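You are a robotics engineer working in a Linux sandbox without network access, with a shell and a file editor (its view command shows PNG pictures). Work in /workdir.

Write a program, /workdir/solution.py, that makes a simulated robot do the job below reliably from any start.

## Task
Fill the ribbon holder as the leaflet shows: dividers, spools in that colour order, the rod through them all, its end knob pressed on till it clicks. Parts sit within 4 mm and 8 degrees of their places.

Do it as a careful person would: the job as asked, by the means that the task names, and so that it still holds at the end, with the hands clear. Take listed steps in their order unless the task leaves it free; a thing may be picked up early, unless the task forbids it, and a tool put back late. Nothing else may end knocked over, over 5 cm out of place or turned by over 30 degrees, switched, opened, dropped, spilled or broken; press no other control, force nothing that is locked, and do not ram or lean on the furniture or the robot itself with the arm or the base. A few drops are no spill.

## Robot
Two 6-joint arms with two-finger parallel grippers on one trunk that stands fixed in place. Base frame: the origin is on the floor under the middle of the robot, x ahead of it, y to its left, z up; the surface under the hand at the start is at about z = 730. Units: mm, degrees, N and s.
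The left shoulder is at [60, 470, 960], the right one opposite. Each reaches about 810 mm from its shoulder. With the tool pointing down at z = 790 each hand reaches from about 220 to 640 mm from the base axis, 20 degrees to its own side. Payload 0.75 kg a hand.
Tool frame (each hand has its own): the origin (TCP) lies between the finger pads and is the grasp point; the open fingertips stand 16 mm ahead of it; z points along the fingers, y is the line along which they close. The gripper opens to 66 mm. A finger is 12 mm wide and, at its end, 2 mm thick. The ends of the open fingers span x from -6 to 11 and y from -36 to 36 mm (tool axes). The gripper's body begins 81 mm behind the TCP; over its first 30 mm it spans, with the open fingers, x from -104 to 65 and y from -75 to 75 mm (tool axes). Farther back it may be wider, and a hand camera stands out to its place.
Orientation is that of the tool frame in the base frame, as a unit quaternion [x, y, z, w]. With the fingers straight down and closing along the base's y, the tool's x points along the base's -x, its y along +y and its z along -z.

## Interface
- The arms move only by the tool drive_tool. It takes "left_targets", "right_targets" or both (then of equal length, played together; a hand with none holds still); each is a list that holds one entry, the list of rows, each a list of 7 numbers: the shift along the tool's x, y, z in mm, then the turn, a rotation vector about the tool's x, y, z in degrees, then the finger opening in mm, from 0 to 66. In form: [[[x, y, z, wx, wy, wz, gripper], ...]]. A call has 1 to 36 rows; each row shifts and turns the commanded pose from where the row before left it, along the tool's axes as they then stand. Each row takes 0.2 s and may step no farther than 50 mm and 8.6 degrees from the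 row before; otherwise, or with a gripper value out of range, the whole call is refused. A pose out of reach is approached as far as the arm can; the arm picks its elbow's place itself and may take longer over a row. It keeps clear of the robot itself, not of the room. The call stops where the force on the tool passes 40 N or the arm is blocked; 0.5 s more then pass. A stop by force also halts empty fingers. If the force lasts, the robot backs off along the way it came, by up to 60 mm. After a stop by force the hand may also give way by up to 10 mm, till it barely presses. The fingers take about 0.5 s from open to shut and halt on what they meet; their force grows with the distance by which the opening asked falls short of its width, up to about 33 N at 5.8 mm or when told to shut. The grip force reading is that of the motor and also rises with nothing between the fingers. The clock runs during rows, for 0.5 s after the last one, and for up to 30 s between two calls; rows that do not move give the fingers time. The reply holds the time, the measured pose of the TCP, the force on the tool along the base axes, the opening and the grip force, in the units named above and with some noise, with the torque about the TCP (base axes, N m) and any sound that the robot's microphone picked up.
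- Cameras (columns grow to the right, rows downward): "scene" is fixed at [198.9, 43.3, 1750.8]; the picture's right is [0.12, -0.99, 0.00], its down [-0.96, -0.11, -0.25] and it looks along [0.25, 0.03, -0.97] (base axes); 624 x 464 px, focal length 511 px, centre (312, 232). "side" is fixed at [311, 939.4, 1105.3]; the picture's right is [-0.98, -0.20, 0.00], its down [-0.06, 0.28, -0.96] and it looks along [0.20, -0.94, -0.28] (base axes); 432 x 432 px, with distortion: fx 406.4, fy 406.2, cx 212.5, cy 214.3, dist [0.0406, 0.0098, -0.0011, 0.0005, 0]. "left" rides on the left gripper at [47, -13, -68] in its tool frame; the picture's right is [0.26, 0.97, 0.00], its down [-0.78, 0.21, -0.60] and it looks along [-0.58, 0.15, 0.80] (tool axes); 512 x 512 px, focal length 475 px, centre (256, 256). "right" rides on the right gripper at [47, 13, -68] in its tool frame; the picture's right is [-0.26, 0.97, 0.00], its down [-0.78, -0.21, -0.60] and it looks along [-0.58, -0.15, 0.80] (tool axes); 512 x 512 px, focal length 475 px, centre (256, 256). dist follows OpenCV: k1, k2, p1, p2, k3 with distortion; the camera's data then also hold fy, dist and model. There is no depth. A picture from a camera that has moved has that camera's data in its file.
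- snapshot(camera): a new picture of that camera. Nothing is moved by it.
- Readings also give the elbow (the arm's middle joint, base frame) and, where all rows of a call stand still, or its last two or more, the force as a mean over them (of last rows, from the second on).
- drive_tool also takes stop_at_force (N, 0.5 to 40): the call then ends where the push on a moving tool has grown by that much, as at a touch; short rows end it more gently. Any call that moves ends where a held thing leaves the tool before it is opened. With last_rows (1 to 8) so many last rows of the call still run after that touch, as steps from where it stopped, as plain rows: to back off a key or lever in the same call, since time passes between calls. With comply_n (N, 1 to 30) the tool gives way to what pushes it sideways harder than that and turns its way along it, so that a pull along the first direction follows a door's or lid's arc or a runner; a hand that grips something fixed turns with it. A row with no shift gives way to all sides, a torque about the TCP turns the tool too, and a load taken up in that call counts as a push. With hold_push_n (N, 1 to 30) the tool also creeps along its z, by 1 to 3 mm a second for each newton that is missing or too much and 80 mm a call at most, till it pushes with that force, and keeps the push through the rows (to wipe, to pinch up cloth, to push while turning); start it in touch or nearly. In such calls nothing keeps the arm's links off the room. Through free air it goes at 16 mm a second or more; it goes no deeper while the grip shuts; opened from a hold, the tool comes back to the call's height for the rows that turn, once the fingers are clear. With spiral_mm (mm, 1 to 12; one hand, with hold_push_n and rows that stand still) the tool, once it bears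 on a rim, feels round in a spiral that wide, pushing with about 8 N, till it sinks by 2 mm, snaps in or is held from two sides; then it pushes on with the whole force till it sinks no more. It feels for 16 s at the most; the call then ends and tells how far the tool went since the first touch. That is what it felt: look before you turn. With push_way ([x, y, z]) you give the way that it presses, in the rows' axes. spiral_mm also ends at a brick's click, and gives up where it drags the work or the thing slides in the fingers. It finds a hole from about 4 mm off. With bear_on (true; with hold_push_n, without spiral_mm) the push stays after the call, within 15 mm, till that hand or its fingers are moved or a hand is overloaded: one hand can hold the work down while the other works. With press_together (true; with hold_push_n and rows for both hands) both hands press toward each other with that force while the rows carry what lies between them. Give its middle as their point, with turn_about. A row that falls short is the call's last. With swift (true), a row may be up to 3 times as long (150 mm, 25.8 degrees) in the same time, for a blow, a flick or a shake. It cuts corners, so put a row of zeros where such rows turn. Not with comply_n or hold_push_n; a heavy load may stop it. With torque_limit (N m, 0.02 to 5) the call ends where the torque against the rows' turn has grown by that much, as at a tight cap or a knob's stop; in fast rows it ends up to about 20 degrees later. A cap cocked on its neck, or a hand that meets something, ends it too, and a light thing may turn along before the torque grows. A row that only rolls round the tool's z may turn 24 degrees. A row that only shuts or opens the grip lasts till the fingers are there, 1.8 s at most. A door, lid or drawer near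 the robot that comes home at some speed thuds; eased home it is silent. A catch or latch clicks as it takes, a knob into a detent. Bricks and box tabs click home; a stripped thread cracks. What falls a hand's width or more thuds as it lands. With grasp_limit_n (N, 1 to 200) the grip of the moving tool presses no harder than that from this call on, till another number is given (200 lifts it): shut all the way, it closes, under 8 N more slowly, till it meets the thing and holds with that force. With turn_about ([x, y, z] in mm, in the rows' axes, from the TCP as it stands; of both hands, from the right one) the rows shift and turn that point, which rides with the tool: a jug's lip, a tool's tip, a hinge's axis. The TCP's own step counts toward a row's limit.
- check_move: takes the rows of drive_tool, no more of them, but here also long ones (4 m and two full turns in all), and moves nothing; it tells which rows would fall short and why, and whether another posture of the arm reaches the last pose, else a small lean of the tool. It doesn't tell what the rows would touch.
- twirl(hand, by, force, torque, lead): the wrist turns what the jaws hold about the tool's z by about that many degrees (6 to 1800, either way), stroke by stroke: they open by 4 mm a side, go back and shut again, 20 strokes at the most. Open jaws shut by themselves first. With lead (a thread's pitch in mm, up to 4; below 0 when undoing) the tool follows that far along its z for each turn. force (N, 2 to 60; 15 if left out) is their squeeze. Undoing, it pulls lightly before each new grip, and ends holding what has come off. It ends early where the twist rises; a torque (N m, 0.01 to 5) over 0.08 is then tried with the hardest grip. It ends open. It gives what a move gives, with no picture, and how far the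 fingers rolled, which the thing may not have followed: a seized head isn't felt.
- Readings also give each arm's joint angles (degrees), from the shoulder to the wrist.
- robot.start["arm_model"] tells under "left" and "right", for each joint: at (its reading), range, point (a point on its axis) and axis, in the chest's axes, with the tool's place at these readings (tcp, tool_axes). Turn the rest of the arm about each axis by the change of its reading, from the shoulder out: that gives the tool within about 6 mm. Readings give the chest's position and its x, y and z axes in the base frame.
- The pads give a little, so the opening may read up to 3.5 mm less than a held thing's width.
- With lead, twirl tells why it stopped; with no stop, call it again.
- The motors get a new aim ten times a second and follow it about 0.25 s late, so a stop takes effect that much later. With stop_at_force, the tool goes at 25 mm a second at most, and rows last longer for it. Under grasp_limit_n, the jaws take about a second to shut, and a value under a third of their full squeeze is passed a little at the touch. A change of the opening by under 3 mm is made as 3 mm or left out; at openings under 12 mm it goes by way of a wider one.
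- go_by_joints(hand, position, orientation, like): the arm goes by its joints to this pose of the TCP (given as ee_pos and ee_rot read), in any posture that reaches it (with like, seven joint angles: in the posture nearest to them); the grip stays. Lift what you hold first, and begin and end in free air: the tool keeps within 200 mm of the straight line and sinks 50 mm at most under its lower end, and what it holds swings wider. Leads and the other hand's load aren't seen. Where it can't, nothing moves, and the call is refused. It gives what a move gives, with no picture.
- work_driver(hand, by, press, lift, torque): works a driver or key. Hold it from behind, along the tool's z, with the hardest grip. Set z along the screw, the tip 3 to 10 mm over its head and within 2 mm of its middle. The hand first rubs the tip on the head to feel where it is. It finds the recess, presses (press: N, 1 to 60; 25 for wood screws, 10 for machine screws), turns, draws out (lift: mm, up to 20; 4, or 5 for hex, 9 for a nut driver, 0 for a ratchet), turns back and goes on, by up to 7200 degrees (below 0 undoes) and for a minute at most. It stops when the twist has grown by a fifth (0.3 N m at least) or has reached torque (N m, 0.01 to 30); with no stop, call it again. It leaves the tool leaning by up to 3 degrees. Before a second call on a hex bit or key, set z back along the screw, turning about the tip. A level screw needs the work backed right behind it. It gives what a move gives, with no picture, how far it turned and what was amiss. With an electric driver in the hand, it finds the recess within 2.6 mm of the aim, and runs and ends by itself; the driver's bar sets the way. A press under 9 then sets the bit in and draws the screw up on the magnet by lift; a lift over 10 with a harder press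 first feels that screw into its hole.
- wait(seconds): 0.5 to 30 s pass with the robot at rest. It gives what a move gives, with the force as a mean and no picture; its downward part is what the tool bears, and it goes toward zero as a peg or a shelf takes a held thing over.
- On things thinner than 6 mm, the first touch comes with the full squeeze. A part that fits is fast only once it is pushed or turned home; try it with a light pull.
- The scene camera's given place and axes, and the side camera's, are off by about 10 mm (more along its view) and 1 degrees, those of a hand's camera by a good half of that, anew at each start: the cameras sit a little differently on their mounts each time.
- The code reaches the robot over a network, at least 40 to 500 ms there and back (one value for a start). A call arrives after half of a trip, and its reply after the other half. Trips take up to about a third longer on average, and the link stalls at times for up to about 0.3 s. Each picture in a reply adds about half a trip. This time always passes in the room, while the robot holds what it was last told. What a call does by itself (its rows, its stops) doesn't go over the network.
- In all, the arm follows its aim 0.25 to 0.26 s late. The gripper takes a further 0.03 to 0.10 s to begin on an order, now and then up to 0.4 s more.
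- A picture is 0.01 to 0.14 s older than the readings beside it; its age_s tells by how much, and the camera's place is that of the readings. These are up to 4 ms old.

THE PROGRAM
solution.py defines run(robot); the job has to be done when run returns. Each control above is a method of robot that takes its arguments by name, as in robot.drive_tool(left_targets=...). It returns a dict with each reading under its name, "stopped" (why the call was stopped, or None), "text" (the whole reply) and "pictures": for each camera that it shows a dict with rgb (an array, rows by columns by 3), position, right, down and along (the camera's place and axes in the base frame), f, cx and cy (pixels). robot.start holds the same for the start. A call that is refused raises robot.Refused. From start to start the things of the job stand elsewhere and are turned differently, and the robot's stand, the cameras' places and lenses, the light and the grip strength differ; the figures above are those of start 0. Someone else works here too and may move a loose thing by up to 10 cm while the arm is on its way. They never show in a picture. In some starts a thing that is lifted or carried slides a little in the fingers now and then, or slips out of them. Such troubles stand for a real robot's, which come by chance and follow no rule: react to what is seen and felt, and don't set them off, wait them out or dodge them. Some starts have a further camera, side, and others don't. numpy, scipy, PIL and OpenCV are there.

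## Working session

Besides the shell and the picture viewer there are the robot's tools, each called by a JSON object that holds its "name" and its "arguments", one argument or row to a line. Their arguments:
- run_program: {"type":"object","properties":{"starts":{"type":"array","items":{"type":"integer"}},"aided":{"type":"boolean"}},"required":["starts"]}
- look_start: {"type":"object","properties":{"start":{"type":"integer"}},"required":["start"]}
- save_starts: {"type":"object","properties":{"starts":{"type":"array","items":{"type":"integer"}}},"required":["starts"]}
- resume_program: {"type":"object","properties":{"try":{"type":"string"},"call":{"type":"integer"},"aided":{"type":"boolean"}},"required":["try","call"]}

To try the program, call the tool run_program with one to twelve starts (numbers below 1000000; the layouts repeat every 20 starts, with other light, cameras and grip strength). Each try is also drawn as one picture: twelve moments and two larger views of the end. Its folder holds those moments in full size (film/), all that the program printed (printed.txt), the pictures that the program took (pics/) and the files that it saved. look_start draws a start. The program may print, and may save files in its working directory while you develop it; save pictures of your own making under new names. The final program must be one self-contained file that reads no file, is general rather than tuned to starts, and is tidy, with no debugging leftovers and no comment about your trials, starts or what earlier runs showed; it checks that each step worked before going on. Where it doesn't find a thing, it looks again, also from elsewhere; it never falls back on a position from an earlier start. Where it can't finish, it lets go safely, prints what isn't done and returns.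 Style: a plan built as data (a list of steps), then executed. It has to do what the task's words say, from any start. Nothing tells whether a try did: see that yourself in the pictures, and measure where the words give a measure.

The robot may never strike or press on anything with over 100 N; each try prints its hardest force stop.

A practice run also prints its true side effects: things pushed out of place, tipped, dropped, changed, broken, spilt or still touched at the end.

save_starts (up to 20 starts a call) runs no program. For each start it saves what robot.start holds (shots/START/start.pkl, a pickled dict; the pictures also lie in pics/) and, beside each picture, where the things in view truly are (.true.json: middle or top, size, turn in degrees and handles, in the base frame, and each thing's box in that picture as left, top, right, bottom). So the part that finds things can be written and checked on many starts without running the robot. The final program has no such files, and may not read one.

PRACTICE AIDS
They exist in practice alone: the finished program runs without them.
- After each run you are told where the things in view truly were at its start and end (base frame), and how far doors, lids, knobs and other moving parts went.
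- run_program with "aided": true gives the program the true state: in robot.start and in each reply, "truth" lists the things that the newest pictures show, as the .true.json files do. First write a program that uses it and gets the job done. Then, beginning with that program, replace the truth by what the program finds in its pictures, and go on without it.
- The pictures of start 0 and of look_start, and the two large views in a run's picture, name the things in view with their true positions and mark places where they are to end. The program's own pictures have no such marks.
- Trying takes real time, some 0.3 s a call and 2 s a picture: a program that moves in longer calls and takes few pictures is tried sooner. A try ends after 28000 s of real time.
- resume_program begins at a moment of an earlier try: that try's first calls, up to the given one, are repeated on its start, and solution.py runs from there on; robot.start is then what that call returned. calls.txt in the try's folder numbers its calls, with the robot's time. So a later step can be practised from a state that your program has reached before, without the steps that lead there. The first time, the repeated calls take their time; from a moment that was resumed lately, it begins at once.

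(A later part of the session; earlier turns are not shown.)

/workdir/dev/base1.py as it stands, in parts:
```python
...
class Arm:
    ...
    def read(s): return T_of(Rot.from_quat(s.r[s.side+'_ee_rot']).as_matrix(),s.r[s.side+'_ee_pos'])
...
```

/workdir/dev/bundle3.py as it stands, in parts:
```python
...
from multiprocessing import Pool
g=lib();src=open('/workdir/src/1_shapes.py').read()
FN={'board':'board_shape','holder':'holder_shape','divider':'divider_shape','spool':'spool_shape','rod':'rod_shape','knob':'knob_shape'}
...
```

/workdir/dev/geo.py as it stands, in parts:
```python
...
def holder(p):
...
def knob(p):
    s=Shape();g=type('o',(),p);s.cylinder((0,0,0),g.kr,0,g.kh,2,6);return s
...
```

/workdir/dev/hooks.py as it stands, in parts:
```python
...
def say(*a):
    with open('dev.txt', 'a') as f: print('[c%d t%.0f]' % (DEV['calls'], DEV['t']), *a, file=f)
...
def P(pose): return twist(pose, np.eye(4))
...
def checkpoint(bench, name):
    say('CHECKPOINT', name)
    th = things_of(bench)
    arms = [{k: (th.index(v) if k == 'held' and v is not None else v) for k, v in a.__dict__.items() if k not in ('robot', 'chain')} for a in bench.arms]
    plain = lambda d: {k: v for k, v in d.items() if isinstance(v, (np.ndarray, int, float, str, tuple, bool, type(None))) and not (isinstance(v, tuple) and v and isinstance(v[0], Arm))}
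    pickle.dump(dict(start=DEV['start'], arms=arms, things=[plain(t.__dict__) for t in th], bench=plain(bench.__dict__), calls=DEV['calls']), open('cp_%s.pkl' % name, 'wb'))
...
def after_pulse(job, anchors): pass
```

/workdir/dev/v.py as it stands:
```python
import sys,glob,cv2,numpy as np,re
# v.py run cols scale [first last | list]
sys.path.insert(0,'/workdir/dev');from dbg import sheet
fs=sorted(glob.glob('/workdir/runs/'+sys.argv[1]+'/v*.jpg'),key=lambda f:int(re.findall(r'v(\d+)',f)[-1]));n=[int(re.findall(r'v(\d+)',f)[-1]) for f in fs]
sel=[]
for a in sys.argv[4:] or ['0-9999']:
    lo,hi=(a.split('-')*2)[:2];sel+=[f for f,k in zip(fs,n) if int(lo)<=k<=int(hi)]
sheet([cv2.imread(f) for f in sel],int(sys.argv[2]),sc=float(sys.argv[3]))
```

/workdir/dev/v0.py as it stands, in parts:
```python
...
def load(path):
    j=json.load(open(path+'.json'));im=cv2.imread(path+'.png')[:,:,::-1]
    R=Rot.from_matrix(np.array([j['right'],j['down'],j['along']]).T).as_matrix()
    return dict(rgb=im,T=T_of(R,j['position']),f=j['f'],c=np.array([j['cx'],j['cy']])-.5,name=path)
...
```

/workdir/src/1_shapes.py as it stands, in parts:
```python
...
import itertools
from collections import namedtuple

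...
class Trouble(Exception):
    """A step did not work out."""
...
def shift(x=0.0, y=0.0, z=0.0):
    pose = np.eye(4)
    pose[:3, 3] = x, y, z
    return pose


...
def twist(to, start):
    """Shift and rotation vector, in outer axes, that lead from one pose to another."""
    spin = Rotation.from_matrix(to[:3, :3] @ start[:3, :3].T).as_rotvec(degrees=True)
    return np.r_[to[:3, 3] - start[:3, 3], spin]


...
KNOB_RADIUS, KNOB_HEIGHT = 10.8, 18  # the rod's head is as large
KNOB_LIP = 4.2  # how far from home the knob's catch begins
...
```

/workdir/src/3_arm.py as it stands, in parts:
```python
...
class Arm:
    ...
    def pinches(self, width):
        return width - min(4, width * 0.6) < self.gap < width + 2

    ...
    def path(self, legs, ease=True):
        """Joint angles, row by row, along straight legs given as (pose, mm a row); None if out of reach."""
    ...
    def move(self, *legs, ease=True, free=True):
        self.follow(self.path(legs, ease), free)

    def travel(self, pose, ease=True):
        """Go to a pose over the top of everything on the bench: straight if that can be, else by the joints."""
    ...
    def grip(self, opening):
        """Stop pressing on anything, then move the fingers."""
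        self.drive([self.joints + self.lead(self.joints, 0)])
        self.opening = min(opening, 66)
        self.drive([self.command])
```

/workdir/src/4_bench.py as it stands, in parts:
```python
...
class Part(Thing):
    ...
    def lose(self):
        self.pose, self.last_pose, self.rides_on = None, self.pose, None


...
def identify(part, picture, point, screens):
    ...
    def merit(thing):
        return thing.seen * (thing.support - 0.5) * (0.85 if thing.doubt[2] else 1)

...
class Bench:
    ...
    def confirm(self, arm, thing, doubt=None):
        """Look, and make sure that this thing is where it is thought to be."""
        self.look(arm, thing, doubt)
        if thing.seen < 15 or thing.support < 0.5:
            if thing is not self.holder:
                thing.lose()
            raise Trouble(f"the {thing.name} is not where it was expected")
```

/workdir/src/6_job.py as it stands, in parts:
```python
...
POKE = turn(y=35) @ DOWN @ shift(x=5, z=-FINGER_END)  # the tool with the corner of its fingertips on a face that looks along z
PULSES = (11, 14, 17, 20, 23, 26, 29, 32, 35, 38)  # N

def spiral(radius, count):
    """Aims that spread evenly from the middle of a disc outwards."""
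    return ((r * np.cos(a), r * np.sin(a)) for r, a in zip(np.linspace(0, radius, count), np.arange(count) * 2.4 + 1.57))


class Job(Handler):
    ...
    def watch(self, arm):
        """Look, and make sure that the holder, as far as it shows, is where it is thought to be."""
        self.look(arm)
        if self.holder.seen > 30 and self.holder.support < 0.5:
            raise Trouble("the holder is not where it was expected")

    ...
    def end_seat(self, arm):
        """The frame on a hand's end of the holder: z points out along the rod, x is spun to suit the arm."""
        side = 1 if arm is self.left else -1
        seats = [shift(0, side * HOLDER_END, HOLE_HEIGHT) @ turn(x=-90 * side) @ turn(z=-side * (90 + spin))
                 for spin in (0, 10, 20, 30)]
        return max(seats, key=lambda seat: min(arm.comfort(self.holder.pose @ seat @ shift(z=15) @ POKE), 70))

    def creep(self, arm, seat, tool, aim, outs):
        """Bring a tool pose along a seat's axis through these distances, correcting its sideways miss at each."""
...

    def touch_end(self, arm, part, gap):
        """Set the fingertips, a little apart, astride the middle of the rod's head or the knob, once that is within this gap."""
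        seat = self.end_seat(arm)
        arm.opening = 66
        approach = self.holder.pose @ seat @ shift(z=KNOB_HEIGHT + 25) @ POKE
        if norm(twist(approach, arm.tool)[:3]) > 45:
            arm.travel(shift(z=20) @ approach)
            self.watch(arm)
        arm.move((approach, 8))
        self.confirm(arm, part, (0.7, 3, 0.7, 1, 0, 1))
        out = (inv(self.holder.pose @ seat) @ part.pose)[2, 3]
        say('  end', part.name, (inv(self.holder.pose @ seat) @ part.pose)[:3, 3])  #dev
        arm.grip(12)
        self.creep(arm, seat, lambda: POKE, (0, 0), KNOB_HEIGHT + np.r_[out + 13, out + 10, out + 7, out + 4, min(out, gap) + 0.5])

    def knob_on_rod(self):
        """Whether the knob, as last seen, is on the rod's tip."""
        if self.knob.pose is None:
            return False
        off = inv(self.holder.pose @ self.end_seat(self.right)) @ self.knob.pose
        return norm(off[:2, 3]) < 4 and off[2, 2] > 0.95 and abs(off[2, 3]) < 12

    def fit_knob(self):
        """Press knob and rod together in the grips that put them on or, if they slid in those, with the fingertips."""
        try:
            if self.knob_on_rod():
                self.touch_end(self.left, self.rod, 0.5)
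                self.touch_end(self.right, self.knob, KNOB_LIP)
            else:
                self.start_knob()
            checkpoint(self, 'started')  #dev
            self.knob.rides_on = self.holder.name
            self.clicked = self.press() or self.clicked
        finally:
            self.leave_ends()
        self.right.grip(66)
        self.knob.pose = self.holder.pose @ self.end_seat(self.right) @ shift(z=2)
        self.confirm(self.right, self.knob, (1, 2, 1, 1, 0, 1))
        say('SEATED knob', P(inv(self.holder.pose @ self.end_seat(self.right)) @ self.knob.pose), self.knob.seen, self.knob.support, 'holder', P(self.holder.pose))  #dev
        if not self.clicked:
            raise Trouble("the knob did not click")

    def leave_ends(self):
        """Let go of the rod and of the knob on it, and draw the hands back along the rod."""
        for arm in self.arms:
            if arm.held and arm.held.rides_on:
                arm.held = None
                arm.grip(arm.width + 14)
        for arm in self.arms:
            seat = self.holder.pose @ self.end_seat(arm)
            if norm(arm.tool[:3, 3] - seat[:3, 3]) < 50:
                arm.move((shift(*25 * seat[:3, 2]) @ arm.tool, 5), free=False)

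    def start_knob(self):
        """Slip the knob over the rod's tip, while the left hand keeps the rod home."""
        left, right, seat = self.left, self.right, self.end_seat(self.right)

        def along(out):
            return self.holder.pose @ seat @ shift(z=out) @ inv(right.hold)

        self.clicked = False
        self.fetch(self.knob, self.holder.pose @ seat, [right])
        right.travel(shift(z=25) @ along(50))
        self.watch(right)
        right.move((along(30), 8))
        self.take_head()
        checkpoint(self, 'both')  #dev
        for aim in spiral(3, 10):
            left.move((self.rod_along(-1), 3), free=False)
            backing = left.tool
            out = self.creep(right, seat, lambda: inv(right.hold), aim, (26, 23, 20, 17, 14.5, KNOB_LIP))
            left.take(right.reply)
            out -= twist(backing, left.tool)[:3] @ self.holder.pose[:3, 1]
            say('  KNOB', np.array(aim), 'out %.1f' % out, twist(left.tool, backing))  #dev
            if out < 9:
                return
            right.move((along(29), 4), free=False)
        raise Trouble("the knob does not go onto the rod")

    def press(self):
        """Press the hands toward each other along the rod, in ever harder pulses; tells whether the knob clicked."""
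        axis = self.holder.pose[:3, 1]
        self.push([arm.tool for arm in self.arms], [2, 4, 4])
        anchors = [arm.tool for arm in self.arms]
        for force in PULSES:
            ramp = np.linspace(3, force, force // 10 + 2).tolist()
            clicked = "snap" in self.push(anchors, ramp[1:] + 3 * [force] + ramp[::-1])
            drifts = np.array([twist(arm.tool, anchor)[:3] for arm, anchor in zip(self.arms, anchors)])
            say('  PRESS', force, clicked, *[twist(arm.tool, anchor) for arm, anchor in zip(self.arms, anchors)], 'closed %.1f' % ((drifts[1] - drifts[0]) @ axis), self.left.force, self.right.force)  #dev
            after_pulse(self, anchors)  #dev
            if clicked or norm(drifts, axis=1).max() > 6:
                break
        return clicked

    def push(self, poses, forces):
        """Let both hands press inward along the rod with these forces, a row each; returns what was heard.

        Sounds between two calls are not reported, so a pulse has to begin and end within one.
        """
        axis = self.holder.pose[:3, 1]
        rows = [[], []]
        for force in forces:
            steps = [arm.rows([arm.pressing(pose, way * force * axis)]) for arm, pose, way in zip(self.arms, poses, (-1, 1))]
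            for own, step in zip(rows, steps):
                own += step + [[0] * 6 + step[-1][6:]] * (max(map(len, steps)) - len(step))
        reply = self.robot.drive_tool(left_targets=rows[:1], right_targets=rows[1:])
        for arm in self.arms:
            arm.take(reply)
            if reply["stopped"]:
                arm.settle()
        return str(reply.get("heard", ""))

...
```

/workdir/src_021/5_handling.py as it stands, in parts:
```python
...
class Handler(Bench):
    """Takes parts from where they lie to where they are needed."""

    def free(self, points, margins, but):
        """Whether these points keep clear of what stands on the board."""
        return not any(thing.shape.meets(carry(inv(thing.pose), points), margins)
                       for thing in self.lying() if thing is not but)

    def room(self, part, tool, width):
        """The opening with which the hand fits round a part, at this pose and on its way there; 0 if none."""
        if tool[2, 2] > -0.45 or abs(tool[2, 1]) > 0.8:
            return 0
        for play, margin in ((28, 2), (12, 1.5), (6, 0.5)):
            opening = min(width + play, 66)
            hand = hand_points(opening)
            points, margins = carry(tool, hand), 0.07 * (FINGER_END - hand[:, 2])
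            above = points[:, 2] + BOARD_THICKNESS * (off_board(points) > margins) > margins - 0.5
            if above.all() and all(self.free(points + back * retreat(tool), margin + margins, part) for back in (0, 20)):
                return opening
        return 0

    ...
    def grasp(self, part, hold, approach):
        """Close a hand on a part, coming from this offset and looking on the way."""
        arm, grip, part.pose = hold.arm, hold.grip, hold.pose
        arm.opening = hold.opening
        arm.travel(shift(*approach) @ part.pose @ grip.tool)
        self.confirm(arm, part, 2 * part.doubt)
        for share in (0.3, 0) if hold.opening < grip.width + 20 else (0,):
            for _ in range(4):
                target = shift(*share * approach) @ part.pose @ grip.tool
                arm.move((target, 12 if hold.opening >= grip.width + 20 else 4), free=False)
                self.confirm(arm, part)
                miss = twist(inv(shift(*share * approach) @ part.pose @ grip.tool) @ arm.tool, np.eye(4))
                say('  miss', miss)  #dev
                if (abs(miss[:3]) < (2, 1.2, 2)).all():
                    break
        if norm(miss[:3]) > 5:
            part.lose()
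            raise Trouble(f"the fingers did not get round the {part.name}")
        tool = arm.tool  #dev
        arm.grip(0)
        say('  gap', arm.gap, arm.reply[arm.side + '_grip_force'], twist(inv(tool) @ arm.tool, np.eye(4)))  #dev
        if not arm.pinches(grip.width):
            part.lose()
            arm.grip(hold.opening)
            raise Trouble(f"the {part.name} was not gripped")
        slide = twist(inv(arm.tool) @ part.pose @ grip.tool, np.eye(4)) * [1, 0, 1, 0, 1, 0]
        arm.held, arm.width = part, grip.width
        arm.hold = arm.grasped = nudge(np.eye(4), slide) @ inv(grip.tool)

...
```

```bash
cd /workdir; for d in runs/029*; do echo $d; grep -E "PRESS|PULL|back|KNOB|TEXT|TROUBLE|SEATED|Error|  gap" $d/dev.txt | cut -c1-200 | sed 's/the commanded pose is now the measured one//g'; done
```

```text
runs/029_start1
[c22 t46]   gap 20.5 32.8 [ 0.4  0.4  0.6 -0.   0.  -0.2]
[c69 t98] SEATED rod [ 0.5 -0.  -0.9  0.2 -0.   0.1]
[c77 t124]   gap 20.8 33.6 [ 0.4 -0.   0.4 -0.1  0.2  0.1]
[c98 t164]   gap 20.5 32.8 [ 0.2  0.8 -0.7 -0.1  0.  -0. ]
[c111 t200]   gap 20.5 33.1 [ 0.8  0.4  0.1  0.  -0.1 -0. ]
[c121 t211]   KNOB [0. 0.] out 14.9 [ 1.6  4.1  1.   0.3 -0.1  0.8]
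[c132 t224]   KNOB [-0.2 -0.2] out 14.6 [ 2.3  4.7 -0.6 -0.2  0.4  0.5]
[c143 t236]   KNOB [0.7 0.1] out 4.6 [ 0.5 -0.3 -0.3  0.2 -0.1 -0.2]
[c145 t240]   PRESS 11 False [ 0.  -0.   0.3 -0.  -0.  -0.2] [-0.6  0.3 -0.1 -0.2 -0.1  0.2] closed 0.3 [-1.2  2.3 -1. ] [ 1.9 -2.7 -1.4]
[c146 t242]   PULL opened 3.3
[c147 t243]   back -0.1
[c148 t246]   PRESS 14 False [-0.1 -0.2  0.2  0.  -0.1 -0.2] [-0.1 -0.   0.5 -0.   0.1  0.1] closed 0.2 [ 2.2  1.9 -0.7] [ 1.1 -2.3 -2.6]
[c149 t248]   PRESS 17 False [ 0.1 -0.1  0.4 -0.1 -0.1 -0.1] [ 0.8  0.2  1.6  0.1 -0.  -0.1] closed 0.3 [ 2.2  2.2 -1.8] [ 0.1 -3.  -2.4]
[c150 t250]   PULL opened 2.9
[c151 t251]   back 0.1
[c152 t254]   PRESS 20 False [-0.1  0.1  0.2  0.2 -0.2 -0.2] [ 0.8  0.4  2.   0.1 -0.3  0. ] closed 0.4 [ 2.3  2.4 -1.9] [ 0.6 -1.5 -1.5]
[c153 t256]   TEXT stopped in row 8 (left hand): the arm was blocked;  ['stopped in row 8 (left hand): the arm was blocked; the commanded pose is now the meas
[c155 t258]   PRESS 23 False [-0.4  0.   0.3  0.3 -0.1 -0.4] [ 0.5  0.4  2.2 -0.1 -0.6  0.3] closed 0.4 [ 0.9 -1.5 -1.1] [ 0.8 -0.2 -2.5]
[c156 t260]   TEXT stopped in row 6 (left hand): the arm was blocked;  ['heard: snap', 'stopped in row 6 (left hand): the arm was blocked; the commanded pose 
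[c158 t261]   PRESS 26 True [-1.7 -0.6  0.5  0.2  0.1 -0.6] [-1.   1.3  2.7  0.1 -0.2  0.4] closed 1.9 [ 2.2 -0.6 -1.4] [-0.8 -1.5 -1.9]
[c167 t272] SEATED knob [-0.3  0.3  1.6  0.6  0.1  0. ] 66 0.9529128 holder [ 1.3 -1.2  0.8  0.   0.  -0.8]
runs/029_start14
[c24 t48]   gap 20.2 24.9 [-0.1  0.4 -0.1 -0.1  0.1  0.1]
[c77 t113] SEATED rod [ 0.1  0.5 -0.7  0.   0.  -0.1]
[c87 t137]   gap 20.9 24.4 [-0.2 -0.5 -0.3  0.1  0.1  0. ]
[c100 t172]   gap 20.2 24.5 [-0.4  0.9 -0.3  0.1  0.  -0.1]
[c110 t183]   KNOB [0. 0.] out 3.5 [-0.1 -1.1  2.3 -0.1 -0.1 -0.1]
[c112 t187]   PRESS 11 False [ 0.3  0.   0.4  0.1 -0.2 -0.4] [ 0.2  0.1  0.4  0.2 -0.4  0.1] closed 0.1 [ 3.2  0.8 -1.2] [ 5.1 -1.5 -3.4]
[c113 t189]   PULL opened 2.9
[c114 t190]   back 0.1
[c115 t193]   PRESS 14 False [ 0.3  0.1  0.4  0.1 -0.4 -0.5] [-0.2  0.3  0.9  0.  -0.1  0.1] closed 0.2 [ 2.4  1.6 -0.9] [-2.3 -4.6 -1.5]
[c116 t195]   TEXT None ['heard: snap']
[c116 t195]   PRESS 17 True [-0.  -1.1  0.7 -0.1 -0.3 -0.3] [ 0.2  0.7  1.3 -0.1 -0.3  0.3] closed 1.8 [-1.5  4.9 -0.9] [-0.7 -3.8 -1.4]
[c117 t197]   PULL opened -0.0
[c118 t198]   back -0.0
[c127 t209] SEATED knob [-0.3  0.5  1.6  0.5 -0.4 -0. ] 50 0.98 holder [ 2.7  1.1  0.8  0.   0.  -2. ]
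runs/029_start4
[c22 t42]   gap 20.5 33.3 [ 1.  -0.4 -0.5 -0.1  0.1 -0.1]
[c69 t90] SEATED rod [-0.  -0.6 -1.5  0.1  0.   0.3]
[c79 t109]   gap 20.5 32.7 [-1.  -0.6 -0.9  0.1  0.  -0.3]
[c101 t148]   gap 20.5 32.8 [ 0.3 -0.1 -0.5  0.  -0.  -0.1]
[c115 t176]   gap 20.5 33.2 [-0.6  0.9 -1.8 -0.1  0.   0. ]
[c125 t185]   KNOB [0. 0.] out 3.7 [ 0.1  0.1  1.8 -0.1 -0.1  0.1]
[c127 t188]   PRESS 11 False [ 0.5 -0.2  0.8  0.2  0.1  0. ] [ 0.4 -0.5  1.7  0.2 -0.3  0.2] closed -0.3 [-4.6  5.4 -1.9] [ 3.  -1.2 -2.5]
[c128 t189]   PULL opened 8.7
[c129 t191]   back -0.0
[c130 t193]   PRESS 14 False [ 1.   0.5  0.1  0.1 -0.3 -0.1] [ 1.8  0.   3.3  0.2 -0.5  0.2] closed -0.4 [ 2.7  2.9 -0.9] [-3.3 -5.   1.9]
[c131 t195]   PRESS 17 False [-0.3  0.5 -1.8  0.1 -0.2  0. ] [ 0.9 -0.2  1.6  0.3 -0.8  0.3] closed -0.6 [ 2.4  2.6 -3.4] [ 5.5  0.3 -3.3]
[c132 t196]   PULL opened 6.7
[c133 t198]   back -0.4
[c134 t200]   TEXT stopped in row 6 (left hand): the arm was blocked;  ['heard: snap', 'stopped in row 6 (left hand): the arm was blocked; the commanded pose 
[c136 t201]   PRESS 20 True [ 2.1 -1.8  3.7  0.2 -0.5 -0.6] [-0.6 -0.3  0.8 -0.5  0.3  0.2] closed 1.3 [-3.1  0.5 -1.3] [-0.7 -0.6 -0.9]
[c145 t211] SEATED knob [-0.3  0.9  1.8  1.  -0.7 10. ] 74 0.9864865 holder [10.8 -4.1  0.8  0.   0.  -5.2]
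runs/029_start6
[c22 t44]   gap 20.3 29.2 [ 0.2  0.4 -0.2  0.2  0.   0.1]
[c75 t98] SEATED rod [-0.3  1.1 -0.6 -0.3  0.  -0.2]
[c92 t127]   gap 20.6 29.0 [-0.4  0.8 -0.5 -0.  -0.1 -0.2]
[c104 t154]   gap 20.2 28.7 [-0.2  1.  -0.  -0.3 -0.1  0.2]
[c114 t163]   KNOB [0. 0.] out 12.9 [ 1.7  1.9 -0.4  0.2 -0.2 -0. ]
[c125 t175]   KNOB [-0.2 -0.2] out 3.7 [ 0.7 -0.2 -0.3 -0.1 -0.1 -0.1]
[c127 t178]   PRESS 11 False [-0.3 -0.1  0.3  0.1  0.1 -0.1] [-0.  -0.1  0.5 -0.   0.1  0.2] closed -0.0 [-0.7  3.4 -0.3] [-4.4 -5.2 -0.8]
[c128 t180]   PULL opened 5.4
[c129 t181]   back -0.2
[c130 t184]   PRESS 14 False [ 0.8  0.3  0.6  0.1 -0.3 -0.2] [ 1.6  0.6  1.7  0.  -0.1 -0.1] closed 0.2 [-0.1  3.6 -1.5] [-0.2 -3.6 -1. ]
[c131 t186]   PRESS 17 False [ 0.6  0.3  0.6  0.  -0.4 -0.2] [ 1.1  0.6  1.7 -0.1 -0.1 -0. ] closed 0.3 [ 4.9  1.3 -1.7] [-1.  -4.8 -1.2]
[c132 t187]   PULL opened 5.1
[c133 t189]   back 0.2
[c134 t191]   TEXT None ['heard: snap']
[c134 t191]   PRESS 20 True [-0.6 -0.2  0.4 -0.  -0.2 -0.3] [ 0.3  1.4  2.5 -0.  -0.1  0.2] closed 1.5 [ 3.4  1.3 -1.6] [-1.8 -4.9  0. ]
[c135 t193]   PULL opened 0.2
[c136 t194]   back 0.1
[c145 t204] SEATED knob [-0.6 -0.5  1.7  0.2 -0.1  0. ] 50 0.99445707 holder [0.2 4.1 0.8 0.  0.  0. ]
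```

```bash
cd /workdir; sed -n '/c66 /,$p' runs/029_start4/dev.txt | cut -c1-220 | tail -75
```

```text
(no output)
```

```bash
cd /workdir; python3 dev/v.py 029_start4 4 0.7 105-145
```

```text
(no output)
```

View /workdir/tmp/a.png

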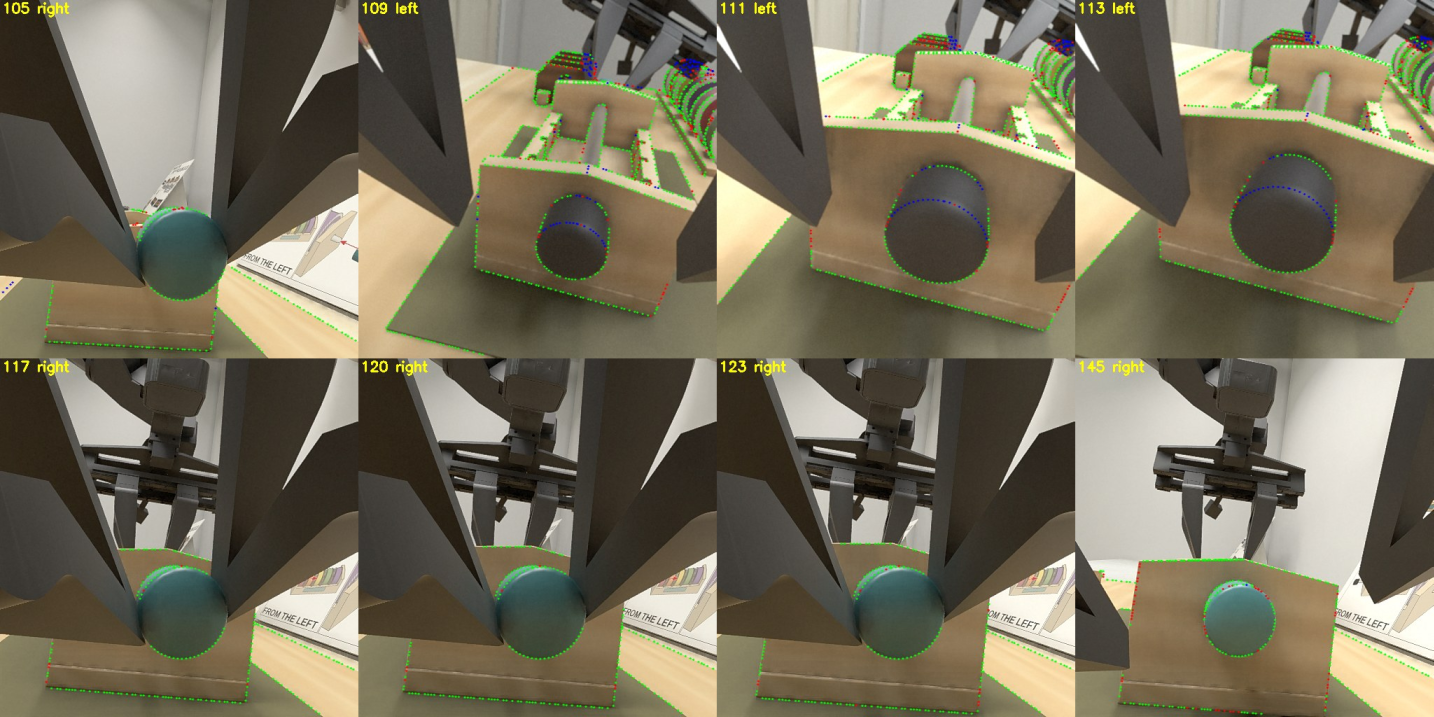

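```bash
cd /workdir; tail -42 runs/029_start4/dev.txt | cut -c1-200; grep FEED runs/029_start4/dev.txt | sed -E 's/.*holder/holder/' | cut -c1-40 | tr '\n' ' '
```

```text
[c85 t119]   lower -5.7 [ 1.5  0.2 -1.3 -0.1 -0.  -0.2] [-0.7  1.4 12. ]
[c89 t123]   look l n1144 sup0.88 dtool [ 0.2 -0.1 -0.4  0.  -0.2 -0.2] board:450/0.89 d1:42/0.90 d2:46/0.86 d3:31/0.41 red:204/0.90 green:104/0.91 purple:172/0.87 knob:83/0.91 
[c89 t123]   stands [-0.2  0.   0.   0.   0.  -0. ]
[c89 t123] route knob right width 22 open 50 ease 70 tool [-181.9 -126.6   18.3   48.4    8.4 -153.5] grip [ 5.4  0.  18.3  0.  35.   0. ] spot None
[c95 t141]   look r n350 sup0.82 dtool [ 4.8  4.6  2.3 -0.6 -1.  -0.5] board:201/0.87 red:48/0.77 green:47/0.47 knob:54/1.00 
[c97 t144]   look r n152 sup0.99 dtool [-0.2 -1.  -1.2 -0.1  0.1 -0.1] board:64/0.97 knob:88/1.00 
[c97 t144]   miss [ 1.3  2.4  0.9 -0.5 -0.1  0.1]
[c99 t146]   look r n152 sup0.98 dtool [-0.3 -0.2 -0.6  0.   0.1  0. ] board:64/0.98 knob:88/0.98 
[c99 t146]   miss [ 0.2  0.6 -0.2  0.  -0.2 -0.3]
[c101 t148]   gap 20.5 32.8 [ 0.3 -0.1 -0.5  0.  -0.  -0.1]
[c105 t159]   look r n134 sup0.94 dtool [ 1.7 -3.9 -7.5 -0.8  0.6 -0.7] board:55/0.93 holder:79/0.94 HELD 59/0.98 [ 0.9  0.  -0.1  0.6  0.2  0. ]
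[c109 t169]   look l n1188 sup0.77 dtool [ 1.9  1.2 -0.1 -0.6 -0.1 -0.2] board:211/0.88 holder:404/0.85 d1:44/0.57 d2:29/0.44 d3:27/0.44 d4:26/0.69 red:71/0.87 orange:68/0.46 yellow:86/0.60 green:35/0
[c111 t172]   look l n960 sup0.79 dtool [ 1.2 -0.9  0.1 -0.1  0.1 -0.1] board:130/0.89 holder:376/0.90 d1:37/0.74 d2:23/0.13 d3:23/0.48 d4:22/0.64 red:18/0.94 orange:70/0.50 yellow:75/0.67 purple:64/0
[c111 t172]   miss [-1.1  3.5 -1.7 -0.3 -0.4  0.5]
[c113 t173]   look l n920 sup0.80 dtool [ 0.4 -0.8  0.  -0.2  0.1 -0. ] board:121/0.89 holder:343/0.91 d1:34/0.65 d2:22/0.36 d3:21/0.46 d4:21/0.62 red:30/0.93 orange:71/0.59 yellow:75/0.70 purple:65/0
[c113 t173]   miss [-0.3  0.5  0.4  0.  -0.1  0.1]
[c115 t176]   gap 20.5 33.2 [-0.6  0.9 -1.8 -0.1  0.   0. ]
[c115 t176] CHECKPOINT both
[c117 t177]   look r n146 sup0.98 dtool [-1.3  2.3  0.8  0.1 -0.   0.4] board:48/1.00 holder:98/0.96 HELD 59/0.98 [-0.   0.1  0.1 -0.3 -0.1 -0. ]
[c118 t178]   creep 26.0 [0. 0.] [ 1.4 -1.7 25.9] trim [0. 0.] [3.7 2.4 0.2]
[c119 t179]   creep 23.0 [0. 0.] [ 0.   0.  22.6] trim [ 1.  -1.2] [-5.4 -4.3  4.4]
[c120 t179]   look r n146 sup0.97 dtool [-0.4  1.4  0.6 -0.   0.1  0.1] board:42/1.00 holder:104/0.96 HELD 59/0.98 [ 0.  -0.  -0.1  0.1 -0.   0. ]
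[c121 t181]   creep 20.0 [0. 0.] [ 0.2 -0.8 19.7] trim [ 1.  -1.2] [-4.2 -3.2  3.3]
[c122 t182]   creep 17.0 [0. 0.] [-0.5  0.3 16.7] trim [ 1.2 -1.8] [-5.5 -3.2  2.3]
[c123 t182]   look r n150 sup0.97 dtool [-0.4  1.4  0.5  0.   0.1 -0. ] board:39/1.00 holder:111/0.97 HELD 59/0.98 [-0.  -0.  -0.   0.1 -0.   0. ]
[c124 t183]   creep 14.5 [0. 0.] [ 0.1  1.4 14.2] trim [ 0.8 -1.6] [-7.  -5.4  3.3]
[c125 t185]   creep 4.2 [0. 0.] [-0.1 -1.   3.7] trim [ 0.9 -0.6] [-6.9 -7.4  3.5]
[c125 t185]   KNOB [0. 0.] out 3.7 [ 0.1  0.1  1.8 -0.1 -0.1  0.1]
[c125 t185] CHECKPOINT started
[c127 t188]   PRESS 11 False [ 0.5 -0.2  0.8  0.2  0.1  0. ] [ 0.4 -0.5  1.7  0.2 -0.3  0.2] closed -0.3 [-4.6  5.4 -1.9] [ 3.  -1.2 -2.5]
[c128 t189]   PULL opened 8.7
[c129 t191]   back -0.0
[c130 t193]   PRESS 14 False [ 1.   0.5  0.1  0.1 -0.3 -0.1] [ 1.8  0.   3.3  0.2 -0.5  0.2] closed -0.4 [ 2.7  2.9 -0.9] [-3.3 -5.   1.9]
[c131 t195]   PRESS 17 False [-0.3  0.5 -1.8  0.1 -0.2  0. ] [ 0.9 -0.2  1.6  0.3 -0.8  0.3] closed -0.6 [ 2.4  2.6 -3.4] [ 5.5  0.3 -3.3]
[c132 t196]   PULL opened 6.7
[c133 t198]   back -0.4
[c134 t200]   TEXT stopped in row 6 (left hand): the arm was blocked; the commanded pose is now the measured one ['heard: snap', 'stopped in row 6 (left hand): the arm was blocked; the commanded pose 
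[c136 t201]   PRESS 20 True [ 2.1 -1.8  3.7  0.2 -0.5 -0.6] [-0.6 -0.3  0.8 -0.5  0.3  0.2] closed 1.3 [-3.1  0.5 -1.3] [-0.7 -0.6 -0.9]
[c145 t211]   look r n309 sup0.90 dtool [-0.   1.7  0.8  0.3  0.1  0.6] board:58/0.97 holder:177/0.84 knob:74/0.99 
[c145 t211] SEATED knob [-0.3  0.9  1.8  1.  -0.7 10. ] 74 0.9864865 holder [10.8 -4.1  0.8  0.   0.  -5.2]
[c145 t211] CHECKPOINT fit_knob
[c151 t228] CHECKPOINT stand_clear
holder [ 0.8 -2.5 -0. ] hold [ 0.8 -0.6  holder [ 0.9 -2.3 -0.1] hold [ 0.8 -0.6  holder [ 0.9 -2.  -0. ] hold [ 0.8 -0.6  holder [ 1.  -2.1 -0.1] hold [ 0.8 -0.6  holder [ 0.9 -1.9 -0.1] hold [ 0.8 -0.6  holder [ 1.  -1.8 -0.2] hold [ 0.8 -0.6  holder [ 1.  -1.9 -0.2] hold [ 0.8 -0.6  holder [ 1.5 -1.9 -0.8] hold [ 0.8 -0.6  holder [ 1.9 -2.  -1. ] hold [ 0.8 -0.6  holder [ 1.8 -1.7 -1. ] hold [ 0.8 -0.6  holder [ 2.1 -1.7 -1.2] hold [ 0.8 -0.6  holder [ 2.9 -1.9 -1.6] hold [ 0.8 -0.6  holder [ 3.3 -1.6 -1.9] hold [ 0.7 -0.6  holder [ 3.8 -1.5 -2.2] hold [ 0.7 -0.6  holder [ 4.3 -1.2 -2.6] hold [ 0.7 -0.6  holder [ 4.6 -1.1 -2.7] hold [ 0.7 -0.6  holder [ 4.6 -1.9 -2.8] hold [ 0.7 -0.6  holder [ 5.6 -3.5 -2.6] hold [ 0.7 -0.6  holder [ 6.5 -3.4 -3. ] hold [ 0.7 -0.6  
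```

View /workdir/runs/029_start4/film.png

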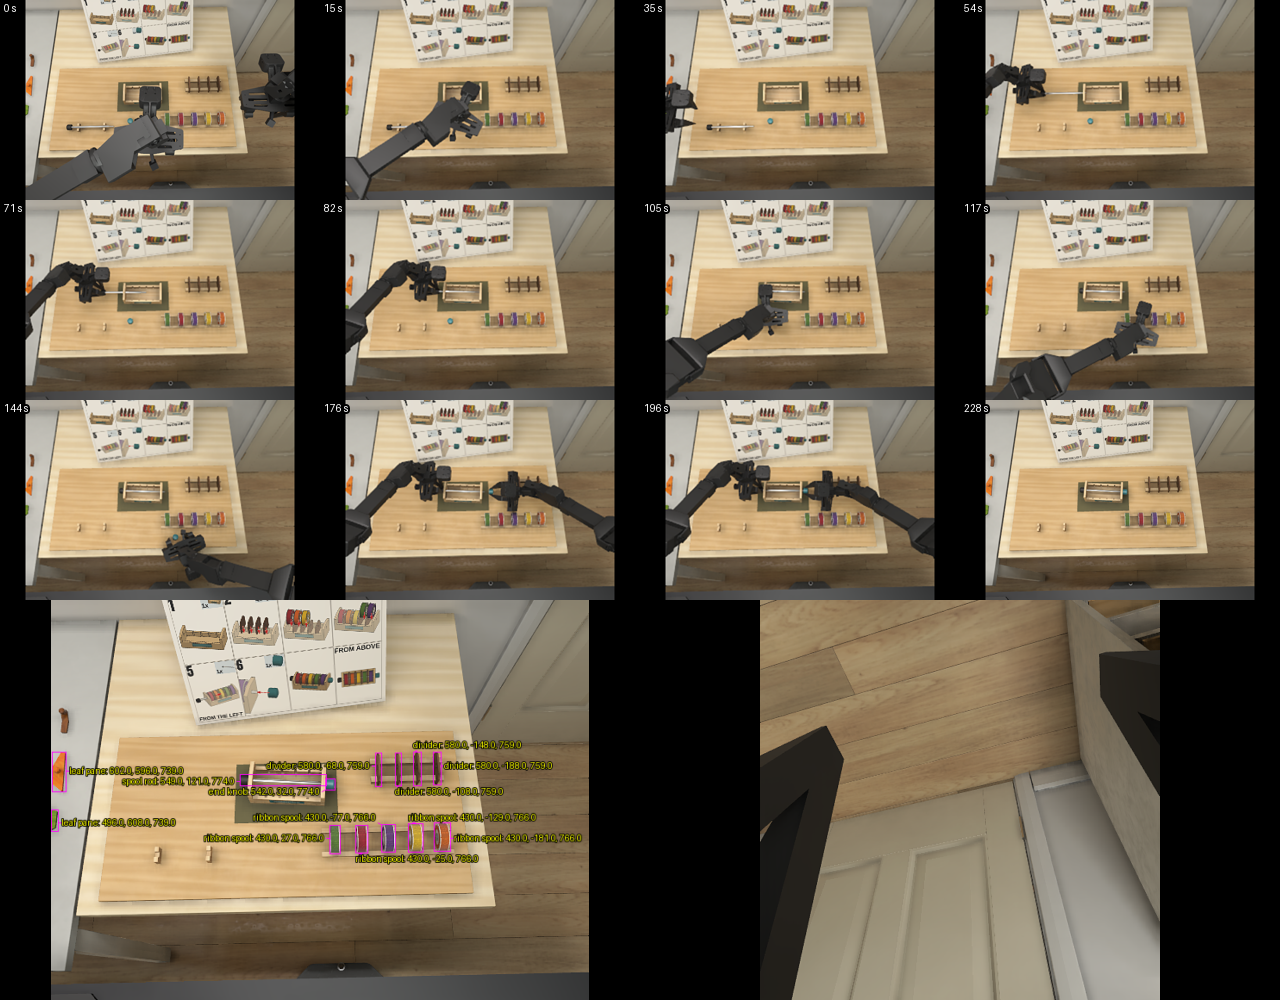

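```bash
cd /workdir; ls runs/029_start4/film runs/029_start4 | head -60 | tr '\n' ' '; python3 - <<'EOF'
import json
d=json.load(open('/workdir/start0/pics/000_scene.true.json')) if __import__('os').path.exists('/workdir/start0/pics/000_scene.true.json') else None
print(d if d is None else d.keys())
import glob
f=sorted(glob.glob('/workdir/shots/0/pics/*scene*.true.json'))[0]; d=json.load(open(f)); print(d.keys()); print(set(k for t in d['things'] for k in t))
EOF
```

```text
runs/029_start4: calls.txt cp_both.pkl cp_fit_knob.pkl cp_get_ready.pkl cp_stand_clear.pkl cp_started.pkl cp_thread_rod.pkl dev.txt film film.png joints.txt k009.pkl k013.pkl k018.pkl k020.pkl k025.pkl k027.pkl k029.pkl k031.pkl k033.pkl k035.pkl k037.pkl k039.pkl k041.pkl k043.pkl k045.pkl k047.pkl k049.pkl k051.pkl k053.pkl k055.pkl k057.pkl k059.pkl k061.pkl k063.pkl k065.pkl k069.pkl k073.pkl k075.pkl k077.pkl k082.pkl k089.pkl k095.pkl k097.pkl k099.pkl k105.pkl k109.pkl k111.pkl k113.pkl k117.pkl k120.pkl k123.pkl k145.pkl moves.txt pics printed.txt solution.py v009.jpg v013.jpg None
dict_keys(['time_s', 'things'])
{'foot_top_z', 'yaw', 'centre', 'box', 'tilt', 'size', 'name'}
```

```bash
cd /workdir; python3 - <<'EOF'
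p='src/6_job.py'; s=open(p).read()
a=s.index("    def fit_knob(self):"); b=s.index("    def leave_ends(self):")
s=s[:a]+'''    def fit_knob(self):
        """Press knob and rod together in the grips that put them on or, at a second go, with the fingertips."""
        try:
            if not self.knob_on_rod():
                self.start_knob()
                checkpoint(self, 'started')  #dev
                self.clicked = self.press() and self.withstands_pull()
            elif not self.clicked:
                self.touch_end(self.left, self.rod, 0.5)
                self.touch_end(self.right, self.knob, KNOB_LIP)
                self.clicked = self.press()
        finally:
            self.leave_ends()
        self.knob.pose = self.holder.pose @ self.end_seat(self.right) @ shift(z=2)
        self.knob.rides_on, self.knob.doubt = self.holder.name, np.r_[0.5, 1, 0.5, 0.5, 0, 0.5]
        self.face_end(self.right, self.knob)
        say('SEATED knob', P(inv(self.holder.pose @ self.end_seat(self.right)) @ self.knob.pose), self.knob.seen, self.knob.support, 'holder', P(self.holder.pose))  #dev
        if not self.clicked:
            raise Trouble("the knob did not click home")

'''+s[b:]
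a=s.index("    def touch_end(self"); b=s.index("    def knob_on_rod(self):")
s=s[:a]+'''    def face_end(self, arm, part):
        """Bring the open hand before the rod's head or the knob, and make sure that it is there."""
        approach = self.holder.pose @ self.end_seat(arm) @ shift(z=KNOB_HEIGHT + 25) @ POKE
        arm.opening = 66
        if norm(twist(approach, arm.tool)[:3]) > 45:
            arm.travel(shift(z=20) @ approach)
            self.watch(arm)
        arm.move((approach, 8))
        self.confirm(arm, part, (0.7, 3, 0.7, 1, 0, 1))

    def touch_end(self, arm, part, gap):
        """Set the fingertips, a little apart, on the rod's head or the knob, and push that to within this gap."""
        self.face_end(arm, part)
        seat = self.end_seat(arm)
        out = (inv(self.holder.pose @ seat) @ part.pose)[2, 3]
        arm.grip(12)
        self.creep(arm, seat, lambda: POKE, (0, 0), KNOB_HEIGHT + np.r_[out + np.arange(13, 3, -3), min(out, gap) + 0.5])

'''+s[b:]
s=s.replace('''            if out < 9:
                return
''','''            if out < 9:
                self.knob.rides_on = self.holder.name
                return
''')
s=s.replace("spiral(3, 10)","spiral(2.6, 12)")
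s=s.replace('''    def push(self, poses, forces):''','''    def withstands_pull(self):
        """Whether the hands, holding rod and knob, stay together under a light pull."""
        anchors = [arm.tool for arm in self.arms]
        self.push(anchors, [0, -1, -2, -2])
        left, right = (twist(arm.tool, anchor)[:3] @ self.holder.pose[:3, 1] for arm, anchor in zip(self.arms, anchors))
        say('  PULL %.1f' % (left - right))  #dev
        self.push(anchors, [0, 1, 2])
        return left - right < 2

    def push(self, poses, forces):''')
s=s.replace("            after_pulse(self, anchors)  #dev\n","")
s=s.replace("PULSES = (11, 14, 17, 20, 23, 26, 29, 32, 35, 38)","PULSES = (15, 18, 21, 24, 27, 30, 34, 38)")
open(p,'w').write(s)

p='src/5_handling.py'; s=open(p).read()
s=s.replace('''    """Takes parts from where they lie to where they are needed."""
''','''    """Takes parts from where they lie to where they are needed."""

    def __init__(self, robot):
        super().__init__(robot)
        self.misses = deque(maxlen=3)  # tool poses at which a grasp has just failed
''')
s=s.replace('''        if tool[2, 2] > -0.45 or abs(tool[2, 1]) > 0.8:
            return 0
''','''        if tool[2, 2] > -0.45 or abs(tool[2, 1]) > 0.8 or any(abs(twist(tool, miss)).max() < 4 for miss in self.misses):
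            return 0
''')
s=s.replace('''        if norm(miss[:3]) > 5:
            part.lose()
            raise Trouble(f"the fingers did not get round the {part.name}")
        tool = arm.tool  #dev
        arm.grip(0)
        say('  gap', arm.gap, arm.reply[arm.side + '_grip_force'], twist(inv(tool) @ arm.tool, np.eye(4)))  #dev
        if not arm.pinches(grip.width):
            part.lose()
''','''        tool = arm.tool  #dev
        if norm(miss[:3]) < 5:
            arm.grip(0)
        say('  gap', arm.gap, arm.reply[arm.side + '_grip_force'], twist(inv(tool) @ arm.tool, np.eye(4)))  #dev
        if not arm.pinches(grip.width):
            self.misses.append(part.pose @ grip.tool)
            part.lose()
''')
open(p,'w').write(s)
p='src/1_shapes.py'; s=open(p).read()
s=s.replace("from collections import namedtuple","from collections import deque, namedtuple")
open(p,'w').write(s)
p='src/4_bench.py'; s=open(p).read()
s=s.replace("(0.85 if thing.doubt[2] else 1)","(0.8 if thing.doubt[2] else 1)")
open(p,'w').write(s)
EOF
sed -i 's/^def after_pulse.*//' dev/hooks.py; grep -n "knob_seat" dev/*.py; cat dev/plan3.py
```

```text
dev/e13.py:5:    R = job.right; seat = job.knob_seat(); rng = np.random.default_rng(0)
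dev/j3.py:9:    seat = job.knob_seat()
dev/j4.py:7:    seat = job.knob_seat()
dev/plan2.py:14:    KS=b.holder.pose@b.knob_seat();p=b.knob;p.pose=shift(k[0]-h[0],k[1]-h[1]);out=[];t=time.time()
dev/plan3.py:15:    return [(d,H@shift(0,y,8),b.arms) for d,y in zip(b.dividers,GROOVES)]+[(s,H@shift(0,y,34.8),b.arms) for s,y in zip(b.spools.values(),BAYS)]+[(b.rod,H@HEAD_SEAT,[b.left]),(b.knob,H@b.knob_seat(),[b.right])]
import sys;sys.path.insert(0,'/workdir/dev');from reach import *
def job_for(n):
    T=[]
    for f in glob.glob('/workdir/shots/%d/pics/*.true.json'%n):
        d=json.load(open(f));T+=d if isinstance(d,list) else d.get('things',[])
    h=[t for t in T if t['name']=='ribbon holder'][0]['centre'];k=[t for t in T if t['name']=='end knob']
    r=R();r.start=pickle.load(open('/workdir/shots/%d/start.pkl'%n,'rb'));b=Job(r)
    for a in b.arms: a.base=shift(-h[0],-h[1],-739)
    for d,y in zip(b.dividers,RACK_SLOTS): d.pose=shift(RACK_X,y)
    for j,s in enumerate(b.spools.values()): s.pose=shift(-110,-95-52*((j*2+n)%5),26.8)
    b.rod.pose=shift(-130,280,18.5);b.knob.pose=shift(k[0]['centre'][0]-h[0],k[0]['centre'][1]-h[1]) if k else shift(-100,50)
    return b,h
def goals(b):
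    H=b.holder.pose
    return [(d,H@shift(0,y,8),b.arms) for d,y in zip(b.dividers,GROOVES)]+[(s,H@shift(0,y,34.8),b.arms) for s,y in zip(b.spools.values(),BAYS)]+[(b.rod,H@HEAD_SEAT,[b.left]),(b.knob,H@b.knob_seat(),[b.right])]
def plan(b,p,goal,arms):
    out=[];t=time.time()
    for _ in range(5):
        try: h,spot=b.route(p,goal,arms)
        except Trouble as e: out.append('FAIL');break
        tool=h.pose@h.grip.tool
        out.append('%s w%d o%d l%.0f/%.0f e%.0f'%(h.arm.side[0],h.grip.width,h.opening,np.degrees(np.arccos(-tool[2,2])),np.degrees(np.arccos(-h.grip.tool[2,2])),h.ease))
        if spot is None: break
        p.pose=spot.pose;out.append('>%s'%twist(spot.pose,np.eye(4)).round().astype(int)[[0,1,2,5]])
    return ' '.join(out)+' %.1fs'%(time.time()-t)
if __name__=='__main__':
    for n in map(int,sys.argv[1:]):
        b,h=job_for(n);print('layout',n,h[:2])
        for p,goal,arms in goals(b):
            print('  ',p.name,plan(b,p,goal,arms));p.pose=goal
```

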